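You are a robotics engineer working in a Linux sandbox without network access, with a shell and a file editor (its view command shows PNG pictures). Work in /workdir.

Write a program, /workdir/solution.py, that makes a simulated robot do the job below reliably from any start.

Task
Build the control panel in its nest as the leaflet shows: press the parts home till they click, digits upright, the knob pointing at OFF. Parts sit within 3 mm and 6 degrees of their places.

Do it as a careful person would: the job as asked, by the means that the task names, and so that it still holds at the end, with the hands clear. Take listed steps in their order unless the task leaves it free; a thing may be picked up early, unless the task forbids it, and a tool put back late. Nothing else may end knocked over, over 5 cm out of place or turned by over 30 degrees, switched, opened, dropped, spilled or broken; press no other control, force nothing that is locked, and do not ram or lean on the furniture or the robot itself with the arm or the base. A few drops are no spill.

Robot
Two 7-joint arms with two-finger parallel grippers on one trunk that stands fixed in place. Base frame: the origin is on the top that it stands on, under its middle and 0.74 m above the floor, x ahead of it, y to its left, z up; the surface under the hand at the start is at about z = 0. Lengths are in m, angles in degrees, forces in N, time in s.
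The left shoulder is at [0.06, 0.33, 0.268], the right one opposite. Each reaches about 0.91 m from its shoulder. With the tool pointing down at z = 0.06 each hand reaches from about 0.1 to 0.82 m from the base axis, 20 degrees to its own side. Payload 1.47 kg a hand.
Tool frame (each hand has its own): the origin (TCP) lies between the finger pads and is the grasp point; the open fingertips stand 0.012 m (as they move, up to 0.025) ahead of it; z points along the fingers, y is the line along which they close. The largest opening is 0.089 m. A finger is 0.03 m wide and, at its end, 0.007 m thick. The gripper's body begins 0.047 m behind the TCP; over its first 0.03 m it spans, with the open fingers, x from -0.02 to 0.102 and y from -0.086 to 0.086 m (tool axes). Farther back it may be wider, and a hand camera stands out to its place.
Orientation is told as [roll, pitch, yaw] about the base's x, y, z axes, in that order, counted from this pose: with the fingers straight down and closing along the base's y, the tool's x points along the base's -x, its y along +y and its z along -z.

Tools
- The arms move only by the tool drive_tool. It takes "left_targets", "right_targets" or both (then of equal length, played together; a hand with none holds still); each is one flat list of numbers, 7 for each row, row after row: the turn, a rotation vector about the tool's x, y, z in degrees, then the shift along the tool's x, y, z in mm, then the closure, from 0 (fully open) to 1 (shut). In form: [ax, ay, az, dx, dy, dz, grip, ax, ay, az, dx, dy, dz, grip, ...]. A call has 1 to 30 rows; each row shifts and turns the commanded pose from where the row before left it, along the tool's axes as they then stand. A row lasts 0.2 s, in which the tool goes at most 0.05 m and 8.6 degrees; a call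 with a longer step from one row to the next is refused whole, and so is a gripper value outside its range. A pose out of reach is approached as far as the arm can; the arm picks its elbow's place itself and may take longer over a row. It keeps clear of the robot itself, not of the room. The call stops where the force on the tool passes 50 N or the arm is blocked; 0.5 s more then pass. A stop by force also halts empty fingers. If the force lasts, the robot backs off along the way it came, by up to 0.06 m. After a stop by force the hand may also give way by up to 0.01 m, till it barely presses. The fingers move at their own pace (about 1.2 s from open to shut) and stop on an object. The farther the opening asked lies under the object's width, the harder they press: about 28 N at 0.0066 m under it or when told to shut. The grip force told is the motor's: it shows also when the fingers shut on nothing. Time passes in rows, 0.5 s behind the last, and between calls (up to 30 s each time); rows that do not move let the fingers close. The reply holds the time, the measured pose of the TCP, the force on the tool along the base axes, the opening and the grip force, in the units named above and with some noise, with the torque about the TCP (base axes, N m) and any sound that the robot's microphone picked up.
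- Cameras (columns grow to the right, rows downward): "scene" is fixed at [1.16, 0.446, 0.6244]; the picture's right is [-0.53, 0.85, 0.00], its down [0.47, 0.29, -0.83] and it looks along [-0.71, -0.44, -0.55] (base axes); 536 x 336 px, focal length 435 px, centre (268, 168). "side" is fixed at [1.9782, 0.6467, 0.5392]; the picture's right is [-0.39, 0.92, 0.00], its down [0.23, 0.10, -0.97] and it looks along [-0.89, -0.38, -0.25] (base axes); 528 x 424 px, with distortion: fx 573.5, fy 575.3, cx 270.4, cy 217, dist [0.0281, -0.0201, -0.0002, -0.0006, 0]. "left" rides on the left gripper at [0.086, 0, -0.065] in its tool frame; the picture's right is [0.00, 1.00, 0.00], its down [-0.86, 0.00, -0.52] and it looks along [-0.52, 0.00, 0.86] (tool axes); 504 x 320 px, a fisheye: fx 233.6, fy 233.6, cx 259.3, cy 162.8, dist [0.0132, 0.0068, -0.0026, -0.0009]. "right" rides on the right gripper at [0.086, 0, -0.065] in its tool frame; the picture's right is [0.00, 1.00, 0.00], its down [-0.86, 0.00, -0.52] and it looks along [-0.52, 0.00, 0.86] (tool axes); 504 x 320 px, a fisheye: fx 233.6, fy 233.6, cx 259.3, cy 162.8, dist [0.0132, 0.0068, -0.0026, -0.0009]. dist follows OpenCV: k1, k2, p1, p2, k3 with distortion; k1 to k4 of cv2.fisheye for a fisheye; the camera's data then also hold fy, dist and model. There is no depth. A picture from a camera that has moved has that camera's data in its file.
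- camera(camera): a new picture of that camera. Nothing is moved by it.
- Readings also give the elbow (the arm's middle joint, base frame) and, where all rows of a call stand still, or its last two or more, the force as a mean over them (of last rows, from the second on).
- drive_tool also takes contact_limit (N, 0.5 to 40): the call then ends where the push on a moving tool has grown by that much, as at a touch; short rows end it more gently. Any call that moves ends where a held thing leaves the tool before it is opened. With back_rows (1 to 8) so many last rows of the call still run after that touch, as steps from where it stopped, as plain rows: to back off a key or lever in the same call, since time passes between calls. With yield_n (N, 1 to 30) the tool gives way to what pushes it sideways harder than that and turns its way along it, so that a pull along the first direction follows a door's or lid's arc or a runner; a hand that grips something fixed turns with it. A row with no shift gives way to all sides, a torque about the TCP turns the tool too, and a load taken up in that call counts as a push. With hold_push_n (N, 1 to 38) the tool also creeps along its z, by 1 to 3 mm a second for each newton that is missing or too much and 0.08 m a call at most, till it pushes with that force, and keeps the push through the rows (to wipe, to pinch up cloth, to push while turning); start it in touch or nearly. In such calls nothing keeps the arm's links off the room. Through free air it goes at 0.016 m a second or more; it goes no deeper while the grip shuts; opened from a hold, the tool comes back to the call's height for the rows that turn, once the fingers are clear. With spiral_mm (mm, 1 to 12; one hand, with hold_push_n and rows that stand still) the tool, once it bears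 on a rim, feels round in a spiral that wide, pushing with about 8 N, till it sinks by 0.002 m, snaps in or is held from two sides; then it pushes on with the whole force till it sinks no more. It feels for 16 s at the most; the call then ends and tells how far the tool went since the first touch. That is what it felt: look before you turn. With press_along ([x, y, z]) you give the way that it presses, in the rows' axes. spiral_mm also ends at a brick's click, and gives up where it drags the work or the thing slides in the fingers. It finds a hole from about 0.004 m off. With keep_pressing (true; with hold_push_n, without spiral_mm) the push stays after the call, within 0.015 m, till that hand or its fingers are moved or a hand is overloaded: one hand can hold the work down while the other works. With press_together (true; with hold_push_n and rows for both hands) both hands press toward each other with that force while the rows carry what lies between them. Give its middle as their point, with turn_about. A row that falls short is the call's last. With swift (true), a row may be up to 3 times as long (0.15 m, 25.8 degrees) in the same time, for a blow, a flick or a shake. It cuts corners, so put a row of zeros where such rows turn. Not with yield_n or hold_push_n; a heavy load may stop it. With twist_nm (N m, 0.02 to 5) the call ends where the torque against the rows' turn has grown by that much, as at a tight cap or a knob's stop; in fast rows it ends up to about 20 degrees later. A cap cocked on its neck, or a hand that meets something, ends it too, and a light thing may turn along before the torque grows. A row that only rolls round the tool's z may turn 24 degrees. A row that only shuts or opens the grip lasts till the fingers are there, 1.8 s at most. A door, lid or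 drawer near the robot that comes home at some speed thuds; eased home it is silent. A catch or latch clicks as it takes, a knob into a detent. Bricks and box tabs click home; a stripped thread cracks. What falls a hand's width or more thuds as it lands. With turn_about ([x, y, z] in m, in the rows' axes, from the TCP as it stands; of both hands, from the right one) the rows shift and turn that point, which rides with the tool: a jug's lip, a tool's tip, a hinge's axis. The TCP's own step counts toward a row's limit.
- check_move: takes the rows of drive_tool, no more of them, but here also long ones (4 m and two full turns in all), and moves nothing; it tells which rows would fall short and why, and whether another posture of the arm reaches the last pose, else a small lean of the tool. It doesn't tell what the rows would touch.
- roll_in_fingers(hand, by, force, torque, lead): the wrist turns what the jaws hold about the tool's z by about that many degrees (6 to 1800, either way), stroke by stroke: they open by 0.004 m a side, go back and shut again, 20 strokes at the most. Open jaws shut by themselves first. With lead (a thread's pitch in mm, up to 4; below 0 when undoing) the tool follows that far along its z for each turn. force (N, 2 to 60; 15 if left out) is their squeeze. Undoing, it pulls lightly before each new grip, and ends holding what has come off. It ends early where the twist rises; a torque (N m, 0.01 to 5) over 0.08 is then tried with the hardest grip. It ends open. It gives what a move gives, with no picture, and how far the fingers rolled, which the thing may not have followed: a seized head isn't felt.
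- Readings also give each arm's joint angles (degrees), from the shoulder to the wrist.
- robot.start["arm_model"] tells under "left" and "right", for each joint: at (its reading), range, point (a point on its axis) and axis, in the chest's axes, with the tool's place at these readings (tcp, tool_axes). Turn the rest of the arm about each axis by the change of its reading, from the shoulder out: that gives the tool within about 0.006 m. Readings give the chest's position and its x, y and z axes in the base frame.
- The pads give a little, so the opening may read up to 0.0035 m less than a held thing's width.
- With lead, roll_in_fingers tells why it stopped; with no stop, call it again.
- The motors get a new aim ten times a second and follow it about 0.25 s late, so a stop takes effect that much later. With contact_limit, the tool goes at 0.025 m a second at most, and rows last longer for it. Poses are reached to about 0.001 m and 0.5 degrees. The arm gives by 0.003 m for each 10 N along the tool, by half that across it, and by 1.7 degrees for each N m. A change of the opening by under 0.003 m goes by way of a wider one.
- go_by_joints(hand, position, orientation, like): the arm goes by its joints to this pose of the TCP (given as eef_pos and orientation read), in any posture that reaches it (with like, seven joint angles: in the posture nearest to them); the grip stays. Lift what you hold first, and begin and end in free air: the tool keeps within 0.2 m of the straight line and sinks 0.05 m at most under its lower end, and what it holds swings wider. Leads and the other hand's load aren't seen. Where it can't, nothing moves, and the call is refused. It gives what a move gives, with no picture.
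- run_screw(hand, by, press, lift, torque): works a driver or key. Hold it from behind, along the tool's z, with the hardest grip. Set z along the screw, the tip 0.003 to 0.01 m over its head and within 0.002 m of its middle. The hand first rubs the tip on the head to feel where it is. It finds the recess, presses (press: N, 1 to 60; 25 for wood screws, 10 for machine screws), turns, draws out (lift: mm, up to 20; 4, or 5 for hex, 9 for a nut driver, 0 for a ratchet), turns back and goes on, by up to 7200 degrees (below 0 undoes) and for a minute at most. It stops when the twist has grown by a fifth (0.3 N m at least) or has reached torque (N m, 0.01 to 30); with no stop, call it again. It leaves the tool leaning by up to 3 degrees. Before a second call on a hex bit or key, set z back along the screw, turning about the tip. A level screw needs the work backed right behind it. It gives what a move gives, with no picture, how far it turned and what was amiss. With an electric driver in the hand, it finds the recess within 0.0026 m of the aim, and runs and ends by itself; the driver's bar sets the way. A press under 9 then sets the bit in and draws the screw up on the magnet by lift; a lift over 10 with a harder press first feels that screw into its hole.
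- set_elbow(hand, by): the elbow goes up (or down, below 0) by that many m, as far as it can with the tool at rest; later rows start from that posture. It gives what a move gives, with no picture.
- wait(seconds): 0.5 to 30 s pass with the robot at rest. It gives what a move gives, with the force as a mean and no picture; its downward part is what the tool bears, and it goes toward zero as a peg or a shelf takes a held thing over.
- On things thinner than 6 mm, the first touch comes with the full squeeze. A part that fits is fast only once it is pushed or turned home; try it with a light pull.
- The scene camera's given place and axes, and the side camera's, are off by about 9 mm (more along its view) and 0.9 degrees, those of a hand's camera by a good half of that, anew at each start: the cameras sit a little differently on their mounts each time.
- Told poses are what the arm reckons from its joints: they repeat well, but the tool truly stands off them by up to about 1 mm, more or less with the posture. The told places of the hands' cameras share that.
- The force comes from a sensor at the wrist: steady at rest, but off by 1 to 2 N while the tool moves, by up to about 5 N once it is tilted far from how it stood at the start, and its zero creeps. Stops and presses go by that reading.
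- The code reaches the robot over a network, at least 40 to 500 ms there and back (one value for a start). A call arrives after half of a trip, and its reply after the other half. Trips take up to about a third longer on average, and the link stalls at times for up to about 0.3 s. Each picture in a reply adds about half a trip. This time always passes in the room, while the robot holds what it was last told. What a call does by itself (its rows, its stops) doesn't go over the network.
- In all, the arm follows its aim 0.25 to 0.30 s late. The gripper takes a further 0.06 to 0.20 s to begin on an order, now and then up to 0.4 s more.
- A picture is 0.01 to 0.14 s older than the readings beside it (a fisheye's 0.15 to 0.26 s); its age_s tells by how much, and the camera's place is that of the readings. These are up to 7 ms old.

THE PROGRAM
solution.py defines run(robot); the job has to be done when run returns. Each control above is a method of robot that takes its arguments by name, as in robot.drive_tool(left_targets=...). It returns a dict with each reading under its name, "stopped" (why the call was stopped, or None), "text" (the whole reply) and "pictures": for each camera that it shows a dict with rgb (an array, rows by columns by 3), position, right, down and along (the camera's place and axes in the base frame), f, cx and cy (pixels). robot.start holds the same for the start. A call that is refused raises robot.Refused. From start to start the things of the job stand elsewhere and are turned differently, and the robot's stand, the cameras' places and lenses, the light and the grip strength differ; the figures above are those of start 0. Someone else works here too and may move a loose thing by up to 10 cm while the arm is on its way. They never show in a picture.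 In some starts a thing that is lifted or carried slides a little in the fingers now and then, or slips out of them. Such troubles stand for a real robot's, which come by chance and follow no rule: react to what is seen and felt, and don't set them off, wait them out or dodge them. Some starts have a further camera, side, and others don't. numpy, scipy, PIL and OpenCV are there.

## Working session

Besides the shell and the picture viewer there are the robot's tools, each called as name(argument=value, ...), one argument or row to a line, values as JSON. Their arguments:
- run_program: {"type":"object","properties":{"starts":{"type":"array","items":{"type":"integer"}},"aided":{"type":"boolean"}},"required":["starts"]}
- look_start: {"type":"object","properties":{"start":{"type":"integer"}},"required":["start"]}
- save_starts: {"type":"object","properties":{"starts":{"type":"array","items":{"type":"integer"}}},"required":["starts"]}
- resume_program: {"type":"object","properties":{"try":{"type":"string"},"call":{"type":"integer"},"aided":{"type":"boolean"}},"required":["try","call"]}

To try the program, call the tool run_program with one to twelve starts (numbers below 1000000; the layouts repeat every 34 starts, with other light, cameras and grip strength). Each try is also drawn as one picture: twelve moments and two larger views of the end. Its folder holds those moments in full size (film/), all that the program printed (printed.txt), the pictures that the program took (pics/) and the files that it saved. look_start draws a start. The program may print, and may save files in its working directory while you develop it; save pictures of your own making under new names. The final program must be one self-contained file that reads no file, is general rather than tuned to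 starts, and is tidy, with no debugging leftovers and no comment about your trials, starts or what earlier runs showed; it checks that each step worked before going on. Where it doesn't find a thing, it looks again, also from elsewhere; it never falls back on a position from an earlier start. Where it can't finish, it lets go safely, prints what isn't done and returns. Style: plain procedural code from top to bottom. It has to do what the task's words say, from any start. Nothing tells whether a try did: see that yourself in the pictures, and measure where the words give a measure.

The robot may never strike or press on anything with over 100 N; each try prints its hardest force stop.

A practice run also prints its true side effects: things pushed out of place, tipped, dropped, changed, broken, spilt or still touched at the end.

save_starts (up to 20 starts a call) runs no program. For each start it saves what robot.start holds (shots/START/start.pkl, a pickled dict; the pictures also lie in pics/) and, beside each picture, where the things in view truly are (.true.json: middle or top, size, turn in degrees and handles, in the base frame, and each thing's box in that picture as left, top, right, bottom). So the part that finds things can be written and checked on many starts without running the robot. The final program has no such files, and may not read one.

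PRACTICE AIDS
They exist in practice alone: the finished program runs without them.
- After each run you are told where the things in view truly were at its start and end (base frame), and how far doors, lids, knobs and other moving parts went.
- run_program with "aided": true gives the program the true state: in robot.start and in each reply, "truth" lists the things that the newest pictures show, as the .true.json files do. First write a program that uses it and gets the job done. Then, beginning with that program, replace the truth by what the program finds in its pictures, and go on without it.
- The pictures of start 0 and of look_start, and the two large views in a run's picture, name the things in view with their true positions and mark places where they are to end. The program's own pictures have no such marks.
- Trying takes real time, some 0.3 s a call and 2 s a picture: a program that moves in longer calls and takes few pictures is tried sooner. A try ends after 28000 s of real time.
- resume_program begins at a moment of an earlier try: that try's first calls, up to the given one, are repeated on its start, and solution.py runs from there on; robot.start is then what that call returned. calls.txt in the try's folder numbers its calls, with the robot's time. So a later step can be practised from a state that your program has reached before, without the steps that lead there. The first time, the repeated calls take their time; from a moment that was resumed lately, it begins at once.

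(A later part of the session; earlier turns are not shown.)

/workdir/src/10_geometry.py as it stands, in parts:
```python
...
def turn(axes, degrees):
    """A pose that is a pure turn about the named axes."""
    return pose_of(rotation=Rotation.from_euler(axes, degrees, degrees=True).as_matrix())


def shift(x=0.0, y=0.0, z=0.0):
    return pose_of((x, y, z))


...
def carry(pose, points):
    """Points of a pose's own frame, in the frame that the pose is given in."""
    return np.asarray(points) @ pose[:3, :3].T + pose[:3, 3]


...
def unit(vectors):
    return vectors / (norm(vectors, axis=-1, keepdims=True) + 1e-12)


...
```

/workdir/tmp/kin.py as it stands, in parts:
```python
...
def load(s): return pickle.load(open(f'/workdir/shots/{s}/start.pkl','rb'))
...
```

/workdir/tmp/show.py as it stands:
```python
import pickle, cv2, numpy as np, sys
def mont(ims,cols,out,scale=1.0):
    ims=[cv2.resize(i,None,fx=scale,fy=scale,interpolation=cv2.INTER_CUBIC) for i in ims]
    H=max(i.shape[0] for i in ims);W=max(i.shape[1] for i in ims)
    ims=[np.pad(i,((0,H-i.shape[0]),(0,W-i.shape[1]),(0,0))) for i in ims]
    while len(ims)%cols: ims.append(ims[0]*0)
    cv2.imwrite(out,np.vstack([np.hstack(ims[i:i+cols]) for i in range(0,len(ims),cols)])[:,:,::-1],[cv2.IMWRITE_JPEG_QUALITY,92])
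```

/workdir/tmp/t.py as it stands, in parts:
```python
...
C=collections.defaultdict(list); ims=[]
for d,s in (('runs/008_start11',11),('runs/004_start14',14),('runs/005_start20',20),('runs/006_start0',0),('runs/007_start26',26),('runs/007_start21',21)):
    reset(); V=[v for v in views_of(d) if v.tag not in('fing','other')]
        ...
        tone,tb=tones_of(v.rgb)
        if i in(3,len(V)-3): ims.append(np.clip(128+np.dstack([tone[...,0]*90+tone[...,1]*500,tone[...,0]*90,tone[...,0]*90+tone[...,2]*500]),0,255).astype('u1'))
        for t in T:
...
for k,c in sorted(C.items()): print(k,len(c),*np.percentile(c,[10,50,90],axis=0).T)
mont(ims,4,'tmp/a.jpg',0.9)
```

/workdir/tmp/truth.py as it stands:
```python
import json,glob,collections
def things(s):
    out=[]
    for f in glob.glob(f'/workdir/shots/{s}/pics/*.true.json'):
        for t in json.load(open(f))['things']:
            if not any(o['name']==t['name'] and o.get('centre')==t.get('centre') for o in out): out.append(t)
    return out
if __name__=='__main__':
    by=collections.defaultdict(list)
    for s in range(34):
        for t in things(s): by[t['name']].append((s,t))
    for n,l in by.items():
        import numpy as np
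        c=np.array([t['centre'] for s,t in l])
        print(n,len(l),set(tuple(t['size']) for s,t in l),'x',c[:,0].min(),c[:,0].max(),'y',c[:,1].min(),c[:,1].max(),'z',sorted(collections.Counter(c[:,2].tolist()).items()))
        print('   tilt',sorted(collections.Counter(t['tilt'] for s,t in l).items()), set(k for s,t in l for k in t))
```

View /workdir/tmp/o1.jpg

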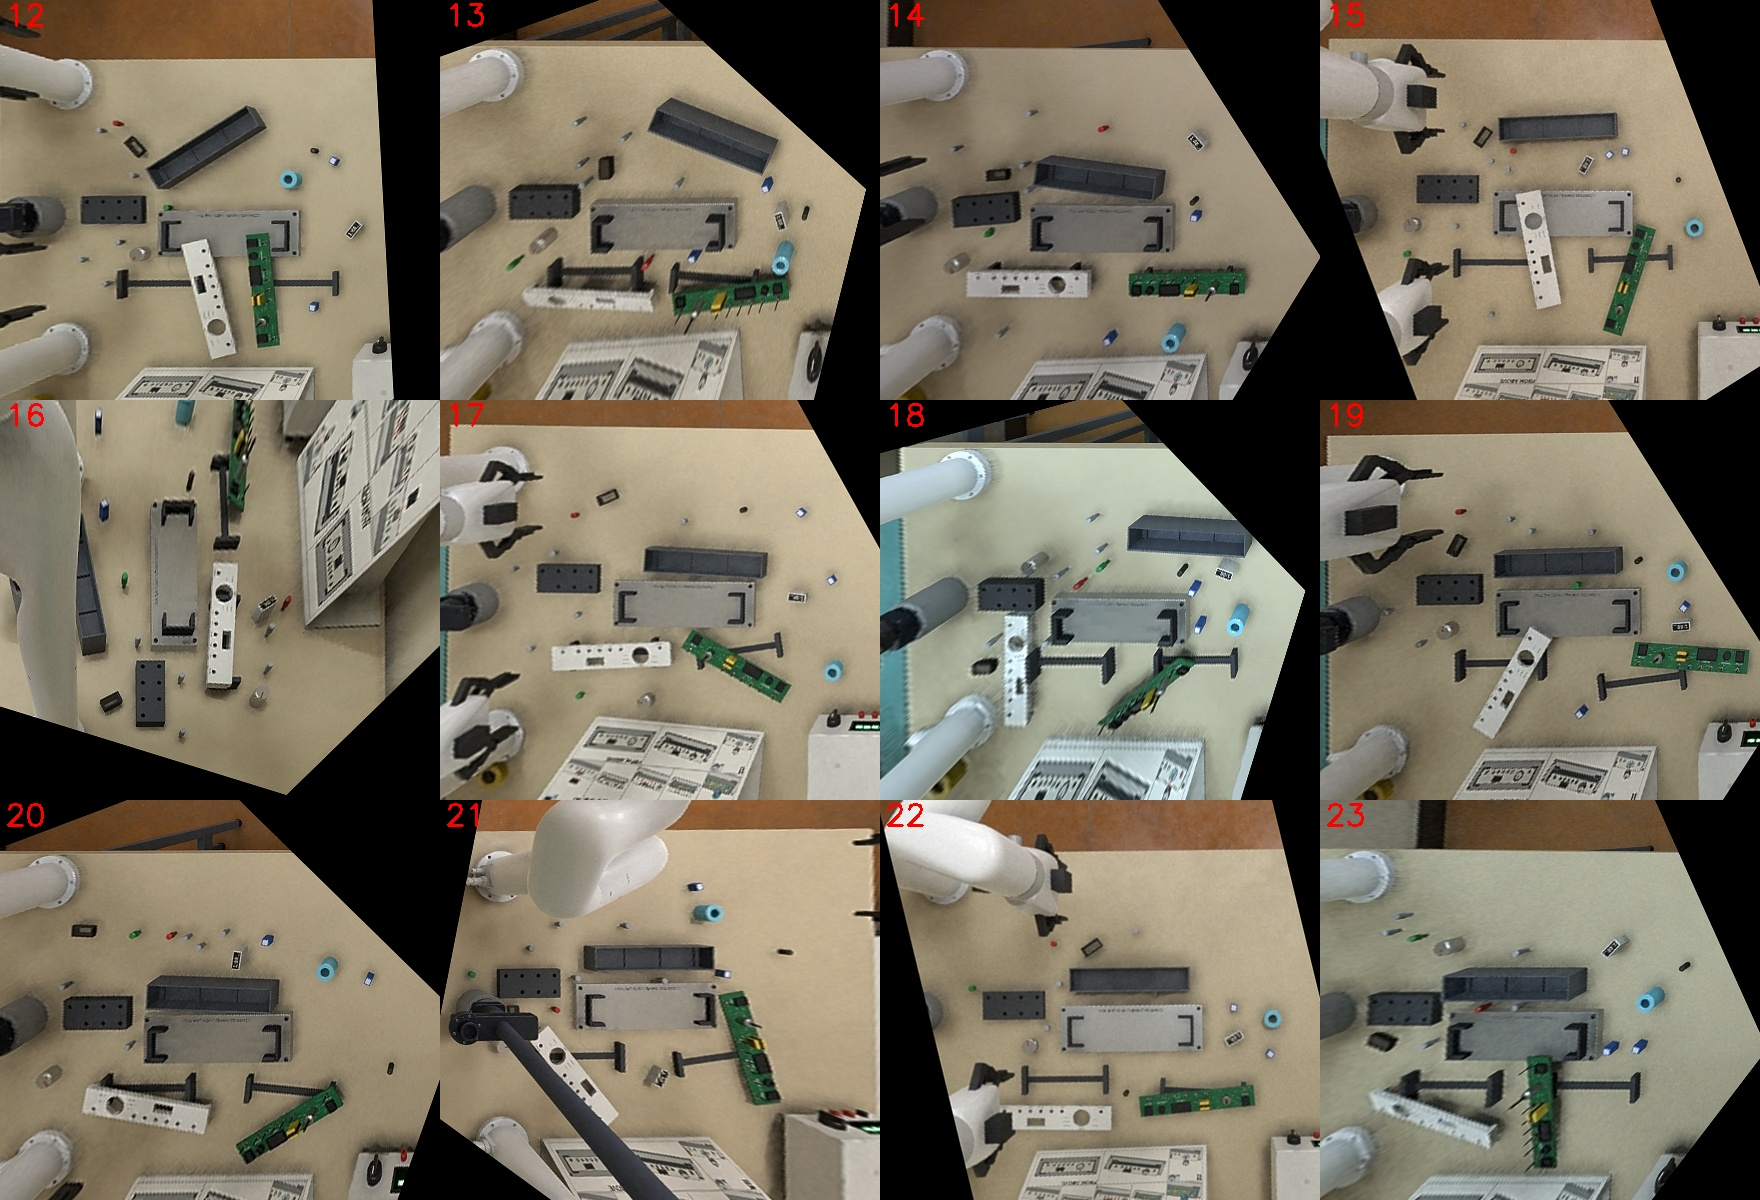

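View /workdir/tmp/o2.jpg

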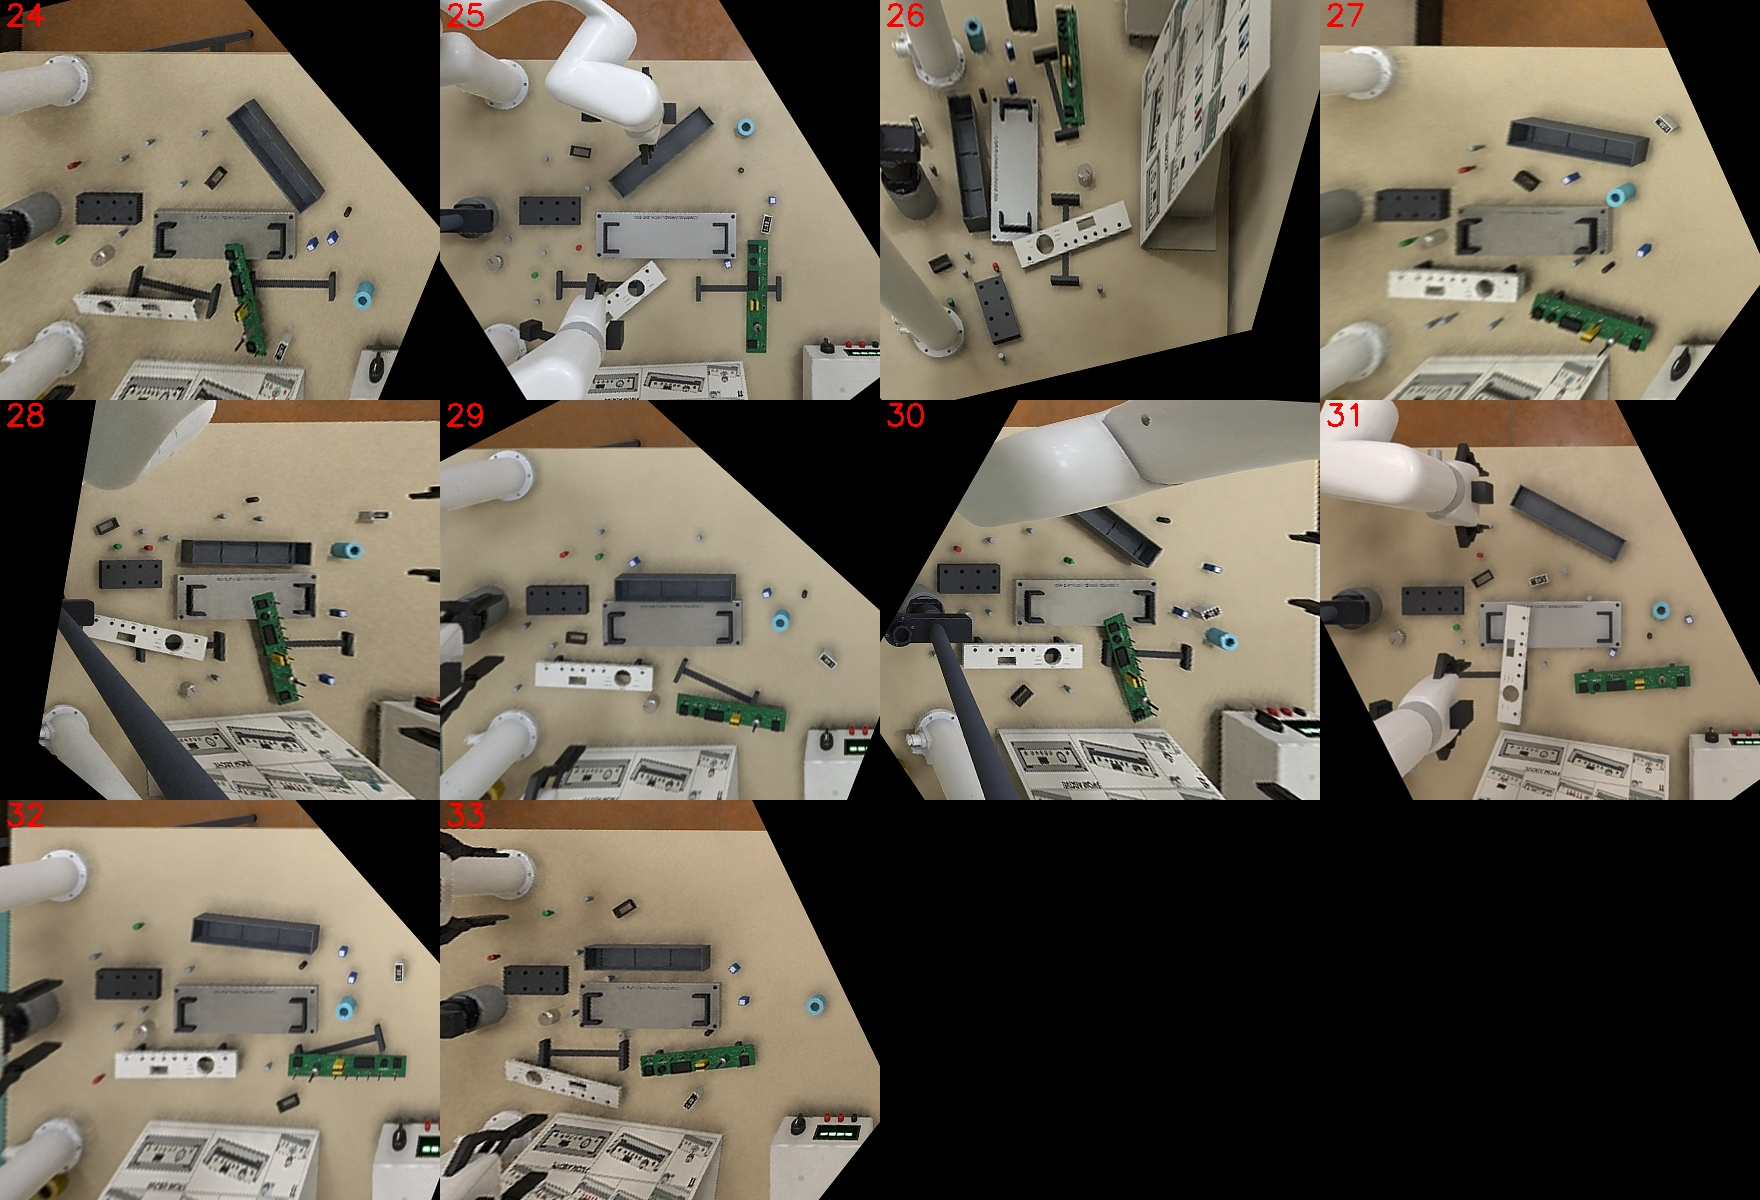

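```bash
cd /workdir; cat > tmp/t2.py <<'E'
import pickle,numpy as np
for s in range(34):
    d=pickle.load(open(f'shots/{s}/start.pkl','rb'))
    p=d['pictures']['scene']
    print(s,'side' in d['pictures'],np.round(p['position'],2),p['rgb'].shape[:2],round(p['f']),p.get('model'),d['pictures']['left']['rgb'].shape[:2],round(d['pictures']['left']['f']),d['pictures']['left'].get('model'),np.round(d['left_eef_pos'],2),round(d['left_orientation'][2]),np.round(d['right_eef_pos'],2),np.round(d['left_elbow'],2),np.round(d['right_elbow'],2))
E
python tmp/t2.py
```

```text
0 True [1.16 0.45 0.62] (336, 536) 435 None (320, 504) 234 fisheye [0.36 0.16 0.33] 0 [ 0.42 -0.2   0.32] [0.03 0.44 0.54] [ 0.08 -0.46  0.54]
1 True [1.12 0.53 0.67] (336, 536) 444 None (320, 504) 234 fisheye [0.5  0.33 0.27] 0 [ 0.44 -0.15  0.28] [0.08 0.42 0.55] [ 0.09 -0.39  0.56]
2 True [-0.23  0.36  0.71] (336, 536) 396 None (320, 504) 234 fisheye [0.41 0.21 0.29] 0 [ 0.38 -0.11  0.29] [0.06 0.45 0.54] [ 0.04 -0.37  0.56]
3 True [0.82 0.18 1.03] (336, 536) 448 None (320, 504) 234 fisheye [0.4  0.23 0.31] 0 [ 0.43 -0.16  0.25] [0.   0.39 0.55] [ 0.09 -0.41  0.55]
4 True [0.75 0.28 1.4 ] (336, 536) 462 None (320, 504) 234 fisheye [0.39 0.25 0.34] 0 [ 0.37 -0.13  0.33] [-0.01  0.4   0.55] [ 0.04 -0.41  0.56]
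5 True [1.07 0.45 0.65] (336, 536) 423 None (320, 504) 234 fisheye [0.35 0.31 0.35] 0 [ 0.54 -0.01  0.29] [0.08 0.58 0.43] [ 0.2  -0.26  0.52]
6 True [0.99 0.69 0.62] (336, 536) 403 None (320, 504) 234 fisheye [0.4  0.23 0.33] 0 [ 0.36 -0.14  0.35] [0.01 0.39 0.56] [ 0.04 -0.41  0.55]
7 True [0.98 0.62 0.66] (336, 536) 446 None (320, 504) 234 fisheye [0.37 0.12 0.35] 0 [ 0.42 -0.19  0.3 ] [0.05 0.39 0.56] [ 0.08 -0.45  0.54]
8 True [0.95 0.54 0.78] (336, 536) 457 None (320, 504) 234 fisheye [0.37 0.28 0.35] 0 [ 0.44 -0.14  0.27] [0.01 0.49 0.51] [ 0.09 -0.39  0.56]
9 True [0.83 0.13 1.04] (336, 536) 370 None (320, 504) 234 fisheye [0.38 0.1  0.34] 0 [ 0.43 -0.18  0.28] [0.04 0.36 0.56] [ 0.09 -0.43  0.55]
10 True [1.1  0.6  0.49] (336, 536) 462 None (320, 504) 234 fisheye [0.38 0.09 0.35] 0 [ 0.44 -0.35  0.3 ] [0.05 0.36 0.56] [ 0.04 -0.22  0.55]
11 True [1.12 0.46 0.77] (336, 536) 461 None (320, 504) 234 fisheye [0.38 0.27 0.32] 0 [ 0.45 -0.08  0.24] [0.06 0.54 0.48] [ 0.1  -0.3   0.56]
12 True [1.11 0.06 0.8 ] (336, 536) 390 None (320, 504) 234 fisheye [0.38 0.27 0.3 ] 0 [ 0.38 -0.08  0.3 ] [0.06 0.54 0.48] [ 0.05 -0.34  0.56]
13 True [1.03 0.68 0.47] (336, 536) 461 None (320, 504) 234 fisheye [0.45 0.23 0.25] 0 [ 0.38 -0.1   0.33] [0.08 0.45 0.54] [ 0.04 -0.36  0.56]
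14 True [1.15 0.5  0.66] (336, 536) 454 None (320, 504) 234 fisheye [0.42 0.21 0.25] 0 [ 0.38 -0.08  0.31] [0.08 0.48 0.53] [ 0.05 -0.35  0.56]
15 True [0.81 0.18 1.04] (336, 536) 437 None (320, 504) 234 fisheye [0.39 0.25 0.34] 0 [ 0.38 -0.09  0.31] [0.07 0.52 0.49] [ 0.04 -0.35  0.56]
16 True [ 0.11 -0.81  0.48] (336, 536) 446 None (320, 504) 234 fisheye [0.4  0.23 0.28] 0 [ 0.37 -0.13  0.32] [0.01 0.39 0.55] [ 0.04 -0.41  0.55]
17 True [1.25 0.47 1.19] (336, 536) 452 None (320, 504) 234 fisheye [0.4  0.3  0.29] 0 [ 0.39 -0.06  0.32] [0.05 0.55 0.47] [ 0.06 -0.33  0.57]
18 True [1.08 0.64 0.4 ] (336, 536) 462 None (320, 504) 234 fisheye [0.43 0.17 0.25] 0 [ 0.37 -0.12  0.31] [0.05 0.35 0.57] [ 0.04 -0.39  0.56]
19 True [1.12 0.44 0.81] (336, 536) 424 None (320, 504) 234 fisheye [0.48 0.32 0.26] 0 [ 0.38 -0.08  0.35] [0.06 0.22 0.55] [ 0.05 -0.34  0.56]
20 True [1.05 0.61 0.68] (336, 536) 462 None (320, 504) 234 fisheye [0.33 0.21 0.35] 0 [ 0.45 -0.09  0.26] [0.   0.47 0.53] [ 0.09 -0.31  0.56]
21 True [-0.41  0.28  0.71] (336, 536) 428 None (320, 504) 234 fisheye [0.35 0.3  0.33] 0 [ 0.39 -0.05  0.34] [-0.    0.52  0.49] [ 0.06 -0.33  0.57]
22 True [0.74 0.1  1.06] (336, 536) 386 None (320, 504) 234 fisheye [0.44 0.25 0.27] 0 [ 0.37 -0.12  0.35] [0.07 0.46 0.54] [ 0.05 -0.39  0.56]
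23 True [1.3  0.46 0.51] (336, 536) 450 None (320, 504) 234 fisheye [0.33 0.21 0.35] 0 [ 0.37 -0.11  0.35] [-0.01  0.45  0.53] [ 0.04 -0.37  0.56]
24 True [1.04 0.55 0.65] (336, 536) 431 None (320, 504) 234 fisheye [0.39 0.26 0.3 ] 0 [ 0.45 -0.09  0.26] [0.06 0.53 0.49] [ 0.09 -0.31  0.56]
25 True [0.52 0.12 1.12] (336, 536) 410 None (320, 504) 234 fisheye [0.45 0.22 0.27] 0 [ 0.37 -0.13  0.33] [0.08 0.43 0.55] [ 0.04 -0.41  0.56]
26 True [ 0.46 -0.75  0.63] (336, 536) 383 None (320, 504) 234 fisheye [0.45 0.29 0.27] 0 [ 0.37 -0.14  0.34] [0.07 0.47 0.53] [ 0.04 -0.41  0.55]
27 True [1.27 0.38 0.5 ] (336, 536) 426 None (320, 504) 234 fisheye [0.37 0.12 0.34] 0 [ 0.46 -0.32  0.26] [0.05 0.4  0.56] [ 0.06 -0.47  0.53]
28 True [-0.26  0.18  0.62] (336, 536) 370 None (320, 504) 234 fisheye [0.35 0.17 0.32] 0 [ 0.36 -0.14  0.31] [0.01 0.42 0.55] [ 0.04 -0.42  0.55]
29 True [0.92 0.5  0.85] (336, 536) 462 None (320, 504) 234 fisheye [0.36 0.16 0.34] 0 [ 0.44 -0.14  0.28] [0.03 0.43 0.55] [ 0.09 -0.39  0.56]
30 True [-0.29  0.36  0.65] (336, 536) 426 None (320, 504) 234 fisheye [0.45 0.2  0.28] 0 [ 0.42 -0.19  0.27] [0.08 0.41 0.56] [ 0.06 -0.41  0.55]
31 True [0.7  0.14 1.08] (336, 536) 433 None (320, 504) 234 fisheye [0.4  0.23 0.29] 0 [ 0.38 -0.11  0.31] [0.01 0.39 0.56] [ 0.04 -0.38  0.56]
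32 True [1.08 0.58 0.72] (336, 536) 391 None (320, 504) 234 fisheye [0.42 0.2  0.28] 0 [ 0.36 -0.16  0.34] [0.03 0.37 0.56] [ 0.03 -0.42  0.55]
33 True [1.07 0.35 0.75] (336, 536) 382 None (320, 504) 234 fisheye [0.43 0.32 0.3 ] 0 [ 0.45 -0.12  0.26] [0.04 0.49 0.52] [ 0.08 -0.32  0.56]
```

```bash
cd /workdir; sed -i "s/(('runs\/008_start11',11),('runs\/004_start14',14),('runs\/005_start20',20),('runs\/006_start0',0),('runs\/007_start26',26),('runs\/007_start21',21))/(('runs\/008_start11',11),('runs\/007_start10',10),('runs\/007_start26',26),('runs\/007_start21',21))/" tmp/t.py; sed -i "s/if i in(3,len(V)-3): ims.append(/if i in(3,len(V)-3): ims.append(v.rgb.astype('u1')); ims.append(/; s/mont(ims,4,'tmp\/a.jpg',0.9)/mont(ims,4,'tmp\/a.jpg',0.9)/" tmp/t.py; python tmp/t.py
```

```text
left [ 1.91 -0.18 -2.67 -0.13 -0.9   0.12]
right [-4.24  0.82  1.16 -0.45 -0.22  0.14]
left [ 2.84 -1.29  3.07 -0.56 -0.42 -0.3 ]
right [ 6.46  2.17  5.4   0.43 -0.78 -0.33]
left [  27.87   -1.43 -153.75   -0.38   -0.06   -0.42]
right [ 20.52  -0.22 -88.55   0.02   0.05  -0.34]
left [ 4.64  6.69 -2.72  0.21 -0.66 -0.16]
right [-3.99  8.07  5.85  0.15 -0.37 -0.68]
('board', 'top') 10 [-0.45 -0.44 -0.4 ] [-0.73 -0.66 -0.59] [-0.21 -0.18 -0.14]
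('buzzer', 'top') 2 [-0.83 -0.73 -0.64] [0.05 0.08 0.1 ] [-0.18 -0.11 -0.05]
('display', 'top') 7 [-1.24 -1.2  -0.99] [-0.07 -0.06 -0.06] [0.13 0.14 0.15]
('fascia', 'top') 5 [0.36 0.4  0.4 ] [-0.07 -0.07 -0.07] [0.14 0.14 0.15]
('green button', 'top') 3 [-0.12 -0.07 -0.02] [-0.9  -0.72 -0.62] [-0.37 -0.28 -0.21]
('grey button', 'top') 44 [-0.01  0.05  0.18] [-0.1  -0.09 -0.09] [0.16 0.18 0.19]
('housing', 'top') 13 [-0.61 -0.53 -0.45] [-0.12 -0.11 -0.09] [0.19 0.2  0.21]
('red button', 'top') 6 [-0.98 -0.81 -0.39] [0.5  0.85 0.94] [0.05 0.08 0.14]
('relay', 'top') 10 [0.25 0.27 0.3 ] [-0.09 -0.09 -0.08] [0.17 0.18 0.19]
('ring', 'top') 5 [0.09 0.15 0.35] [-0.48 -0.44 -0.26] [0.2  0.24 0.26]
('window', 'top') 7 [-1.01 -0.91 -0.66] [-0.02 -0.01 -0.01] [0.05 0.06 0.08]
```

View /workdir/tmp/a.jpg

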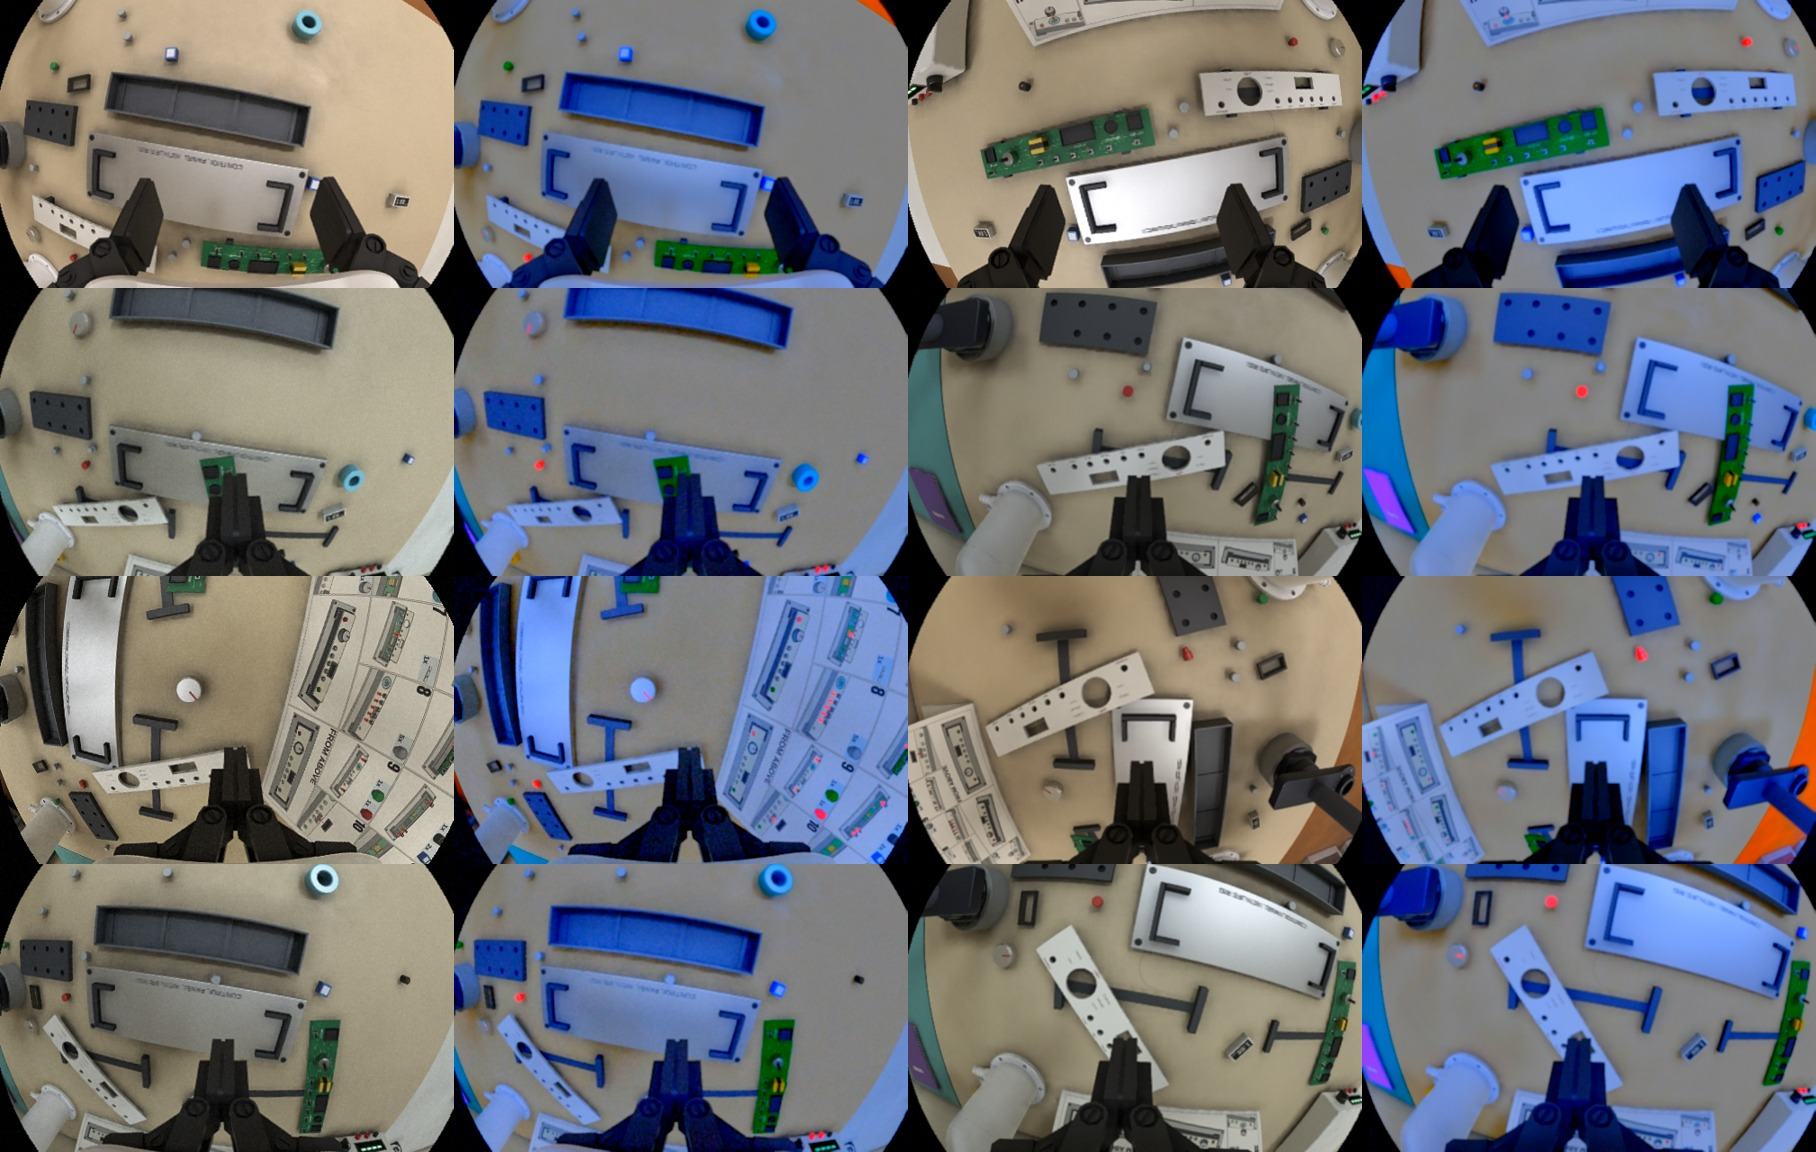

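```bash
cd /workdir; cat > tmp/t2.py <<'E'
exec(open('tmp/lib.py').read())
for s in range(34):
    o=[(t['name'][:9],t['tilt'],round(1000*t['centre'][2])) for t in TR.things(s) if t['size'][0]<0.1 and (t['tilt'] or t['foot_top_z'][0]>0.001)]
    b=[(t['name'][:3],t['tilt'],round(1000*t['centre'][2])) for t in TR.things(s) if t['size'][0]>0.25 and t['tilt']>5]
    if o or b: print(s,o,b)
ims=[]
for s,c in ((0,'side'),(0,'scene'),(26,'scene'),(30,'scene')):
    d=pickle.load(open(f'shots/{s}/start.pkl','rb')); ims.append(d['pictures'][c]['rgb'])
mont(ims,2,'tmp/a.jpg',1.6)
E
python tmp/t2.py
```

```text
0 [('grey opti', 180, 9)] []
1 [] [('fas', 14, 12)]
3 [('display w', 2, 6)] []
4 [] [('fas', 8, 15)]
6 [] [('fas', 11, 11)]
8 [] [('cir', 24, 29), ('fas', 15, 12)]
9 [('red power', 180, 9)] []
10 [('grey opti', 180, 9)] []
12 [] [('cir', 8, 31)]
13 [] [('fas', 12, 15)]
14 [('green sta', 90, 7)] []
15 [] [('fas', 11, 16)]
16 [] [('cir', 15, 31)]
18 [] [('cir', 15, 28)]
19 [] [('cir', 17, 27)]
21 [] [('cir', 11, 29)]
22 [('grey opti', 90, 7)] []
23 [] [('fas', 13, 11)]
24 [] [('cir', 13, 32), ('fas', 16, 12)]
26 [('red power', 90, 7)] [('fas', 10, 10)]
30 [('green sta', 180, 9)] []
31 [] [('fas', 8, 15)]
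33 [('grey opti', 90, 7)] [('fas', 13, 11)]
```

View /workdir/tmp/a.jpg

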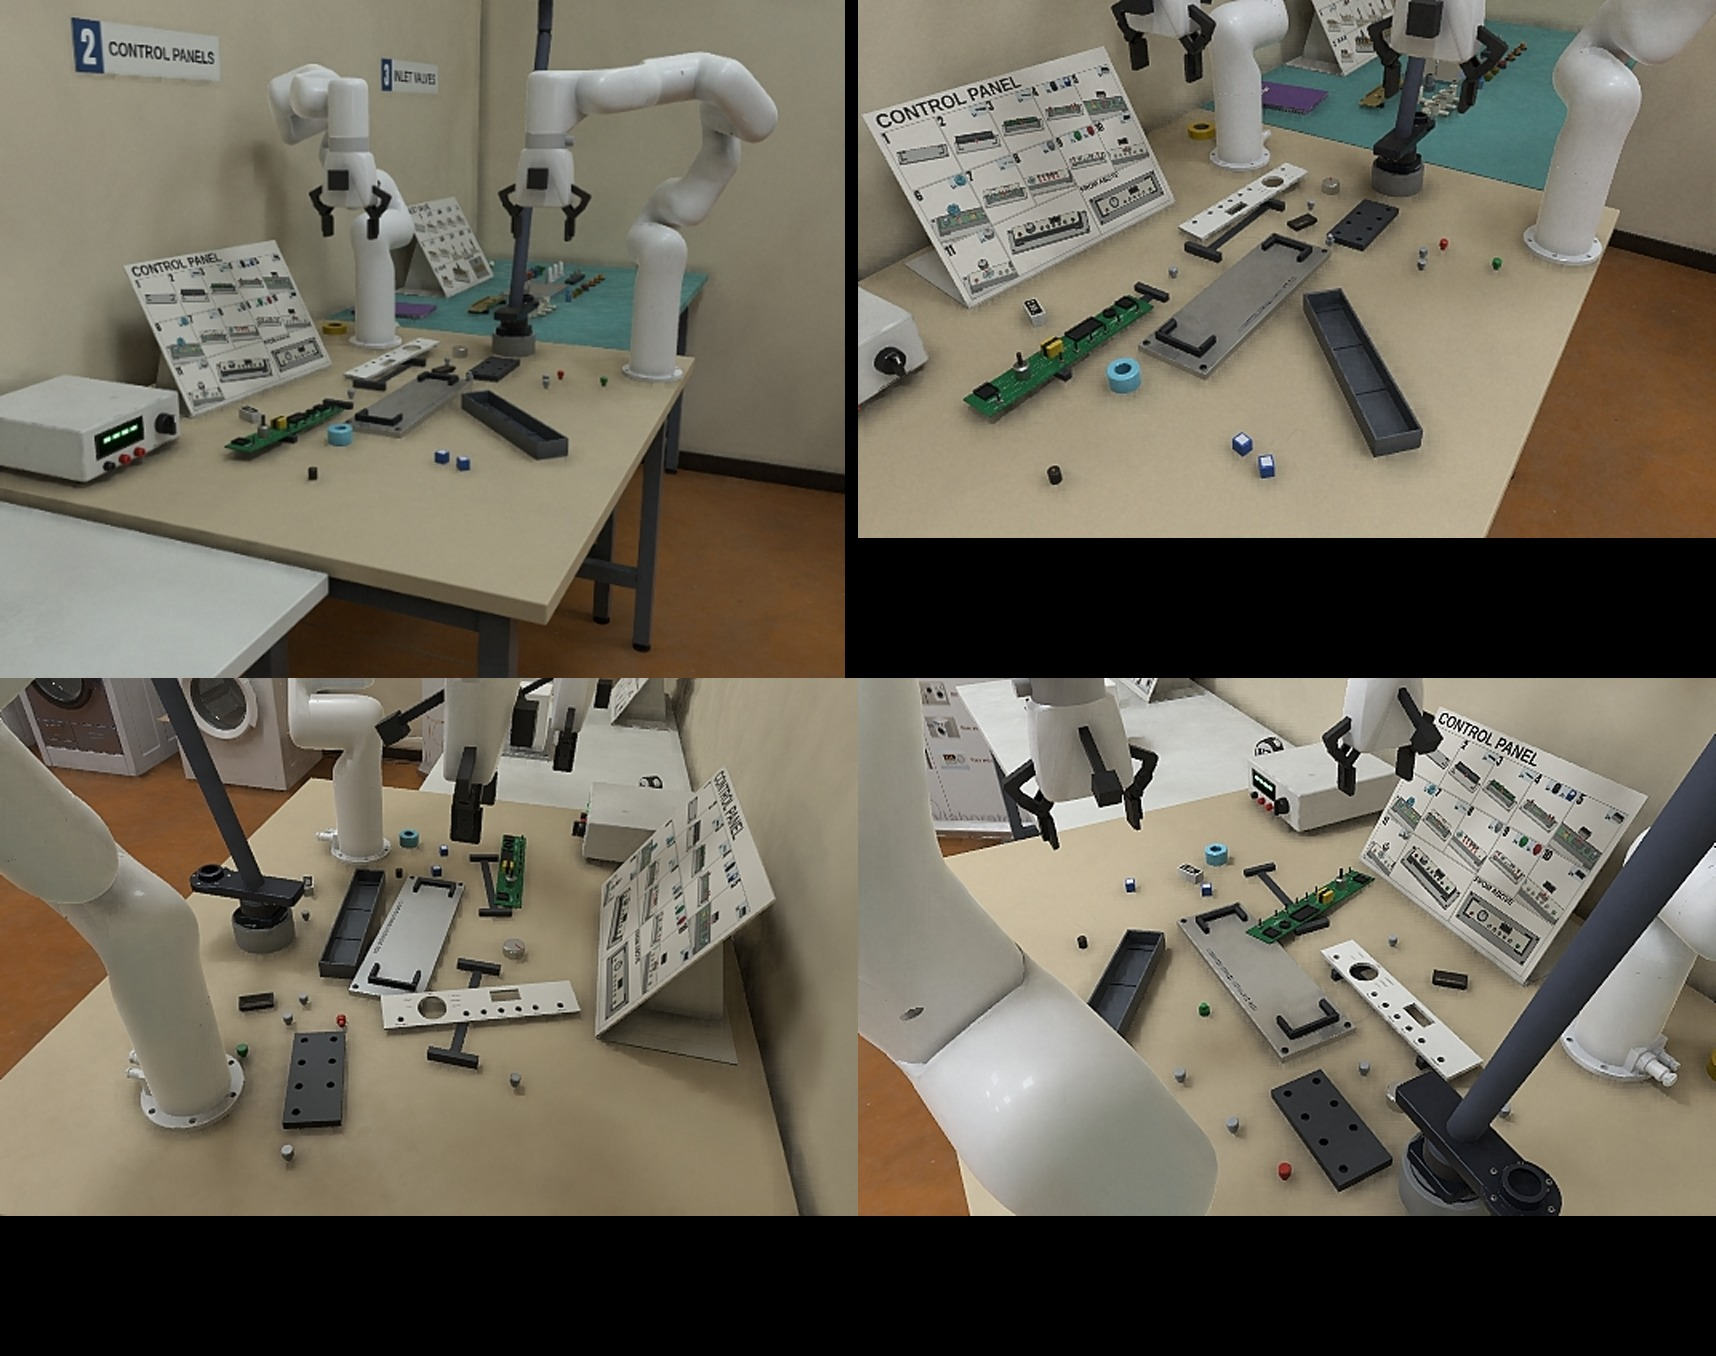

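```bash
cd /workdir; cat > tmp/t2.py <<'E'
exec(open('tmp/lib.py').read())
def ray(s,c,u,v,ox=0,oy=0):
    p=pickle.load(open(f'shots/{s}/start.pkl','rb'))['pictures'][c]
    u,v=(u-ox+.5)/1.6-.5,(v-oy+.5)/1.6-.5
    return 1000*np.array(p['position']),unit(np.array(p['along'])+(u-p['cx'])/p['f']*np.array(p['right'])+(v-p['cy'])/p['f']*np.array(p['down']))
def gnd(r,z=0): return r[0]+r[1]*(z-r[0][2])/r[1][2]
def leaf(s,c,px,ox,oy):
    R=[ray(s,c,*p,ox,oy) for p in px]; a,b=gnd(R[2]),gnd(R[3])
    def f(x):
        P=carry(shift(x[0],x[1])@turn('z',x[2])@turn('x',-x[3]),[(-x[4]/2,0,x[5]),(x[4]/2,0,x[5]),(-x[4]/2,0,0),(x[4]/2,0,0)])
        return np.ravel([np.cross(p-r[0],r[1]) for p,r in zip(P,R)])
    r=least_squares(f,[*(a+b)[:2]/2,np.degrees(np.arctan2(*(b-a)[1::-1])),30,420,330]); print(s,c,r.x,np.abs(r.fun).max())
leaf(0,'side',[(124,265),(275,240),(190,415),(333,367)],0,0)
leaf(0,'scene',[(862,113),(1104,47),(968,305),(1174,203)],858,0)
leaf(26,'scene',[(724,764),(776,898),(603,881),(597,1035)],0,678)
leaf(30,'scene',[(1440,707),(1649,795),(1360,860),(1529,982)],858,678)
print(gnd(ray(0,'side',88,484)),gnd(ray(0,'side',180,443)))
for z in (100,110,120): print(z,[gnd(ray(0,'side',*p),z) for p in ((80,420),(177,388),(48,375))])
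print(gnd(ray(30,'scene',1298,835,858,678)),gnd(ray(30,'scene',1248,800,858,678)))
for z in (100,110,120): print(z,[gnd(ray(30,'scene',*p,858,678),z) for p in ((1297,790),(1248,760),(1340,738))])
E
python tmp/t2.py; ls -la src/
```

```text
0 side [ 467.24 -362.8   168.99   30.46  406.84  310.66] 0.982291704701538
0 scene [ 488.92 -385.75  172.85   29.39  423.3   306.15] 0.9855528410859051
26 scene [555.47 132.18 -90.54  31.84 436.45 297.75] 1.1191595057014752
30 scene [ 401.73 -312.09 -178.1    30.    412.1   297.88] 0.8265685421955595
[ 995.47 -338.02    0.  ] [ 795.67 -324.33    0.  ]
100 [array([ 992.93, -343.81,  100.  ]), array([ 802.25, -316.98,  100.  ]), array([ 826.56, -574.11,  100.  ])]
110 [array([1015.37, -321.26,  110.  ]), array([ 829.02, -295.04,  110.  ]), array([ 852.78, -546.32,  110.  ])]
120 [array([1037.8 , -298.71,  120.  ]), array([ 855.8, -273.1,  120. ]), array([ 879.  , -518.52,  120.  ])]
[ 749.74 -253.47    0.  ] [ 940.37 -239.58    0.  ]
100 [array([ 742.81, -246.1 ,  100.  ]), array([ 917.38, -231.75,  100.  ]), array([ 927.65, -463.54,  100.  ])]
110 [array([ 723.91, -234.95,  110.  ]), array([ 895.29, -220.86,  110.  ]), array([ 905.37, -448.41,  110.  ])]
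120 [array([ 705.01, -223.8 ,  120.  ]), array([ 873.2 , -209.97,  120.  ]), array([ 883.09, -433.28,  120.  ])]
total 60
drwxr-xr-x 2 agent agent 4096 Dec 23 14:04 .
drwxr-xr-x 8 agent agent 4096 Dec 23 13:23 ..
-rw-r--r-- 1 agent agent  518 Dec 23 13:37 00_head.py
-rw-r--r-- 1 agent agent 4875 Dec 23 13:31 10_geometry.py
-rw-r--r-- 1 agent agent 2613 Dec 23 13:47 20_parts.py
-rw-r--r-- 1 agent agent 3737 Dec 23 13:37 30_arms.py
-rw-r--r-- 1 agent agent  704 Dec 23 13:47 35_gripper.py
-rw-r--r-- 1 agent agent 8956 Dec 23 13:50 40_vision.py
-rw-r--r-- 1 agent agent 1881 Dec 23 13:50 60_moves.py
-rw-r--r-- 1 agent agent 1587 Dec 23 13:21 explore_base.py
-rw-r--r-- 1 agent agent 5175 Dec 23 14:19 xbase.py
```

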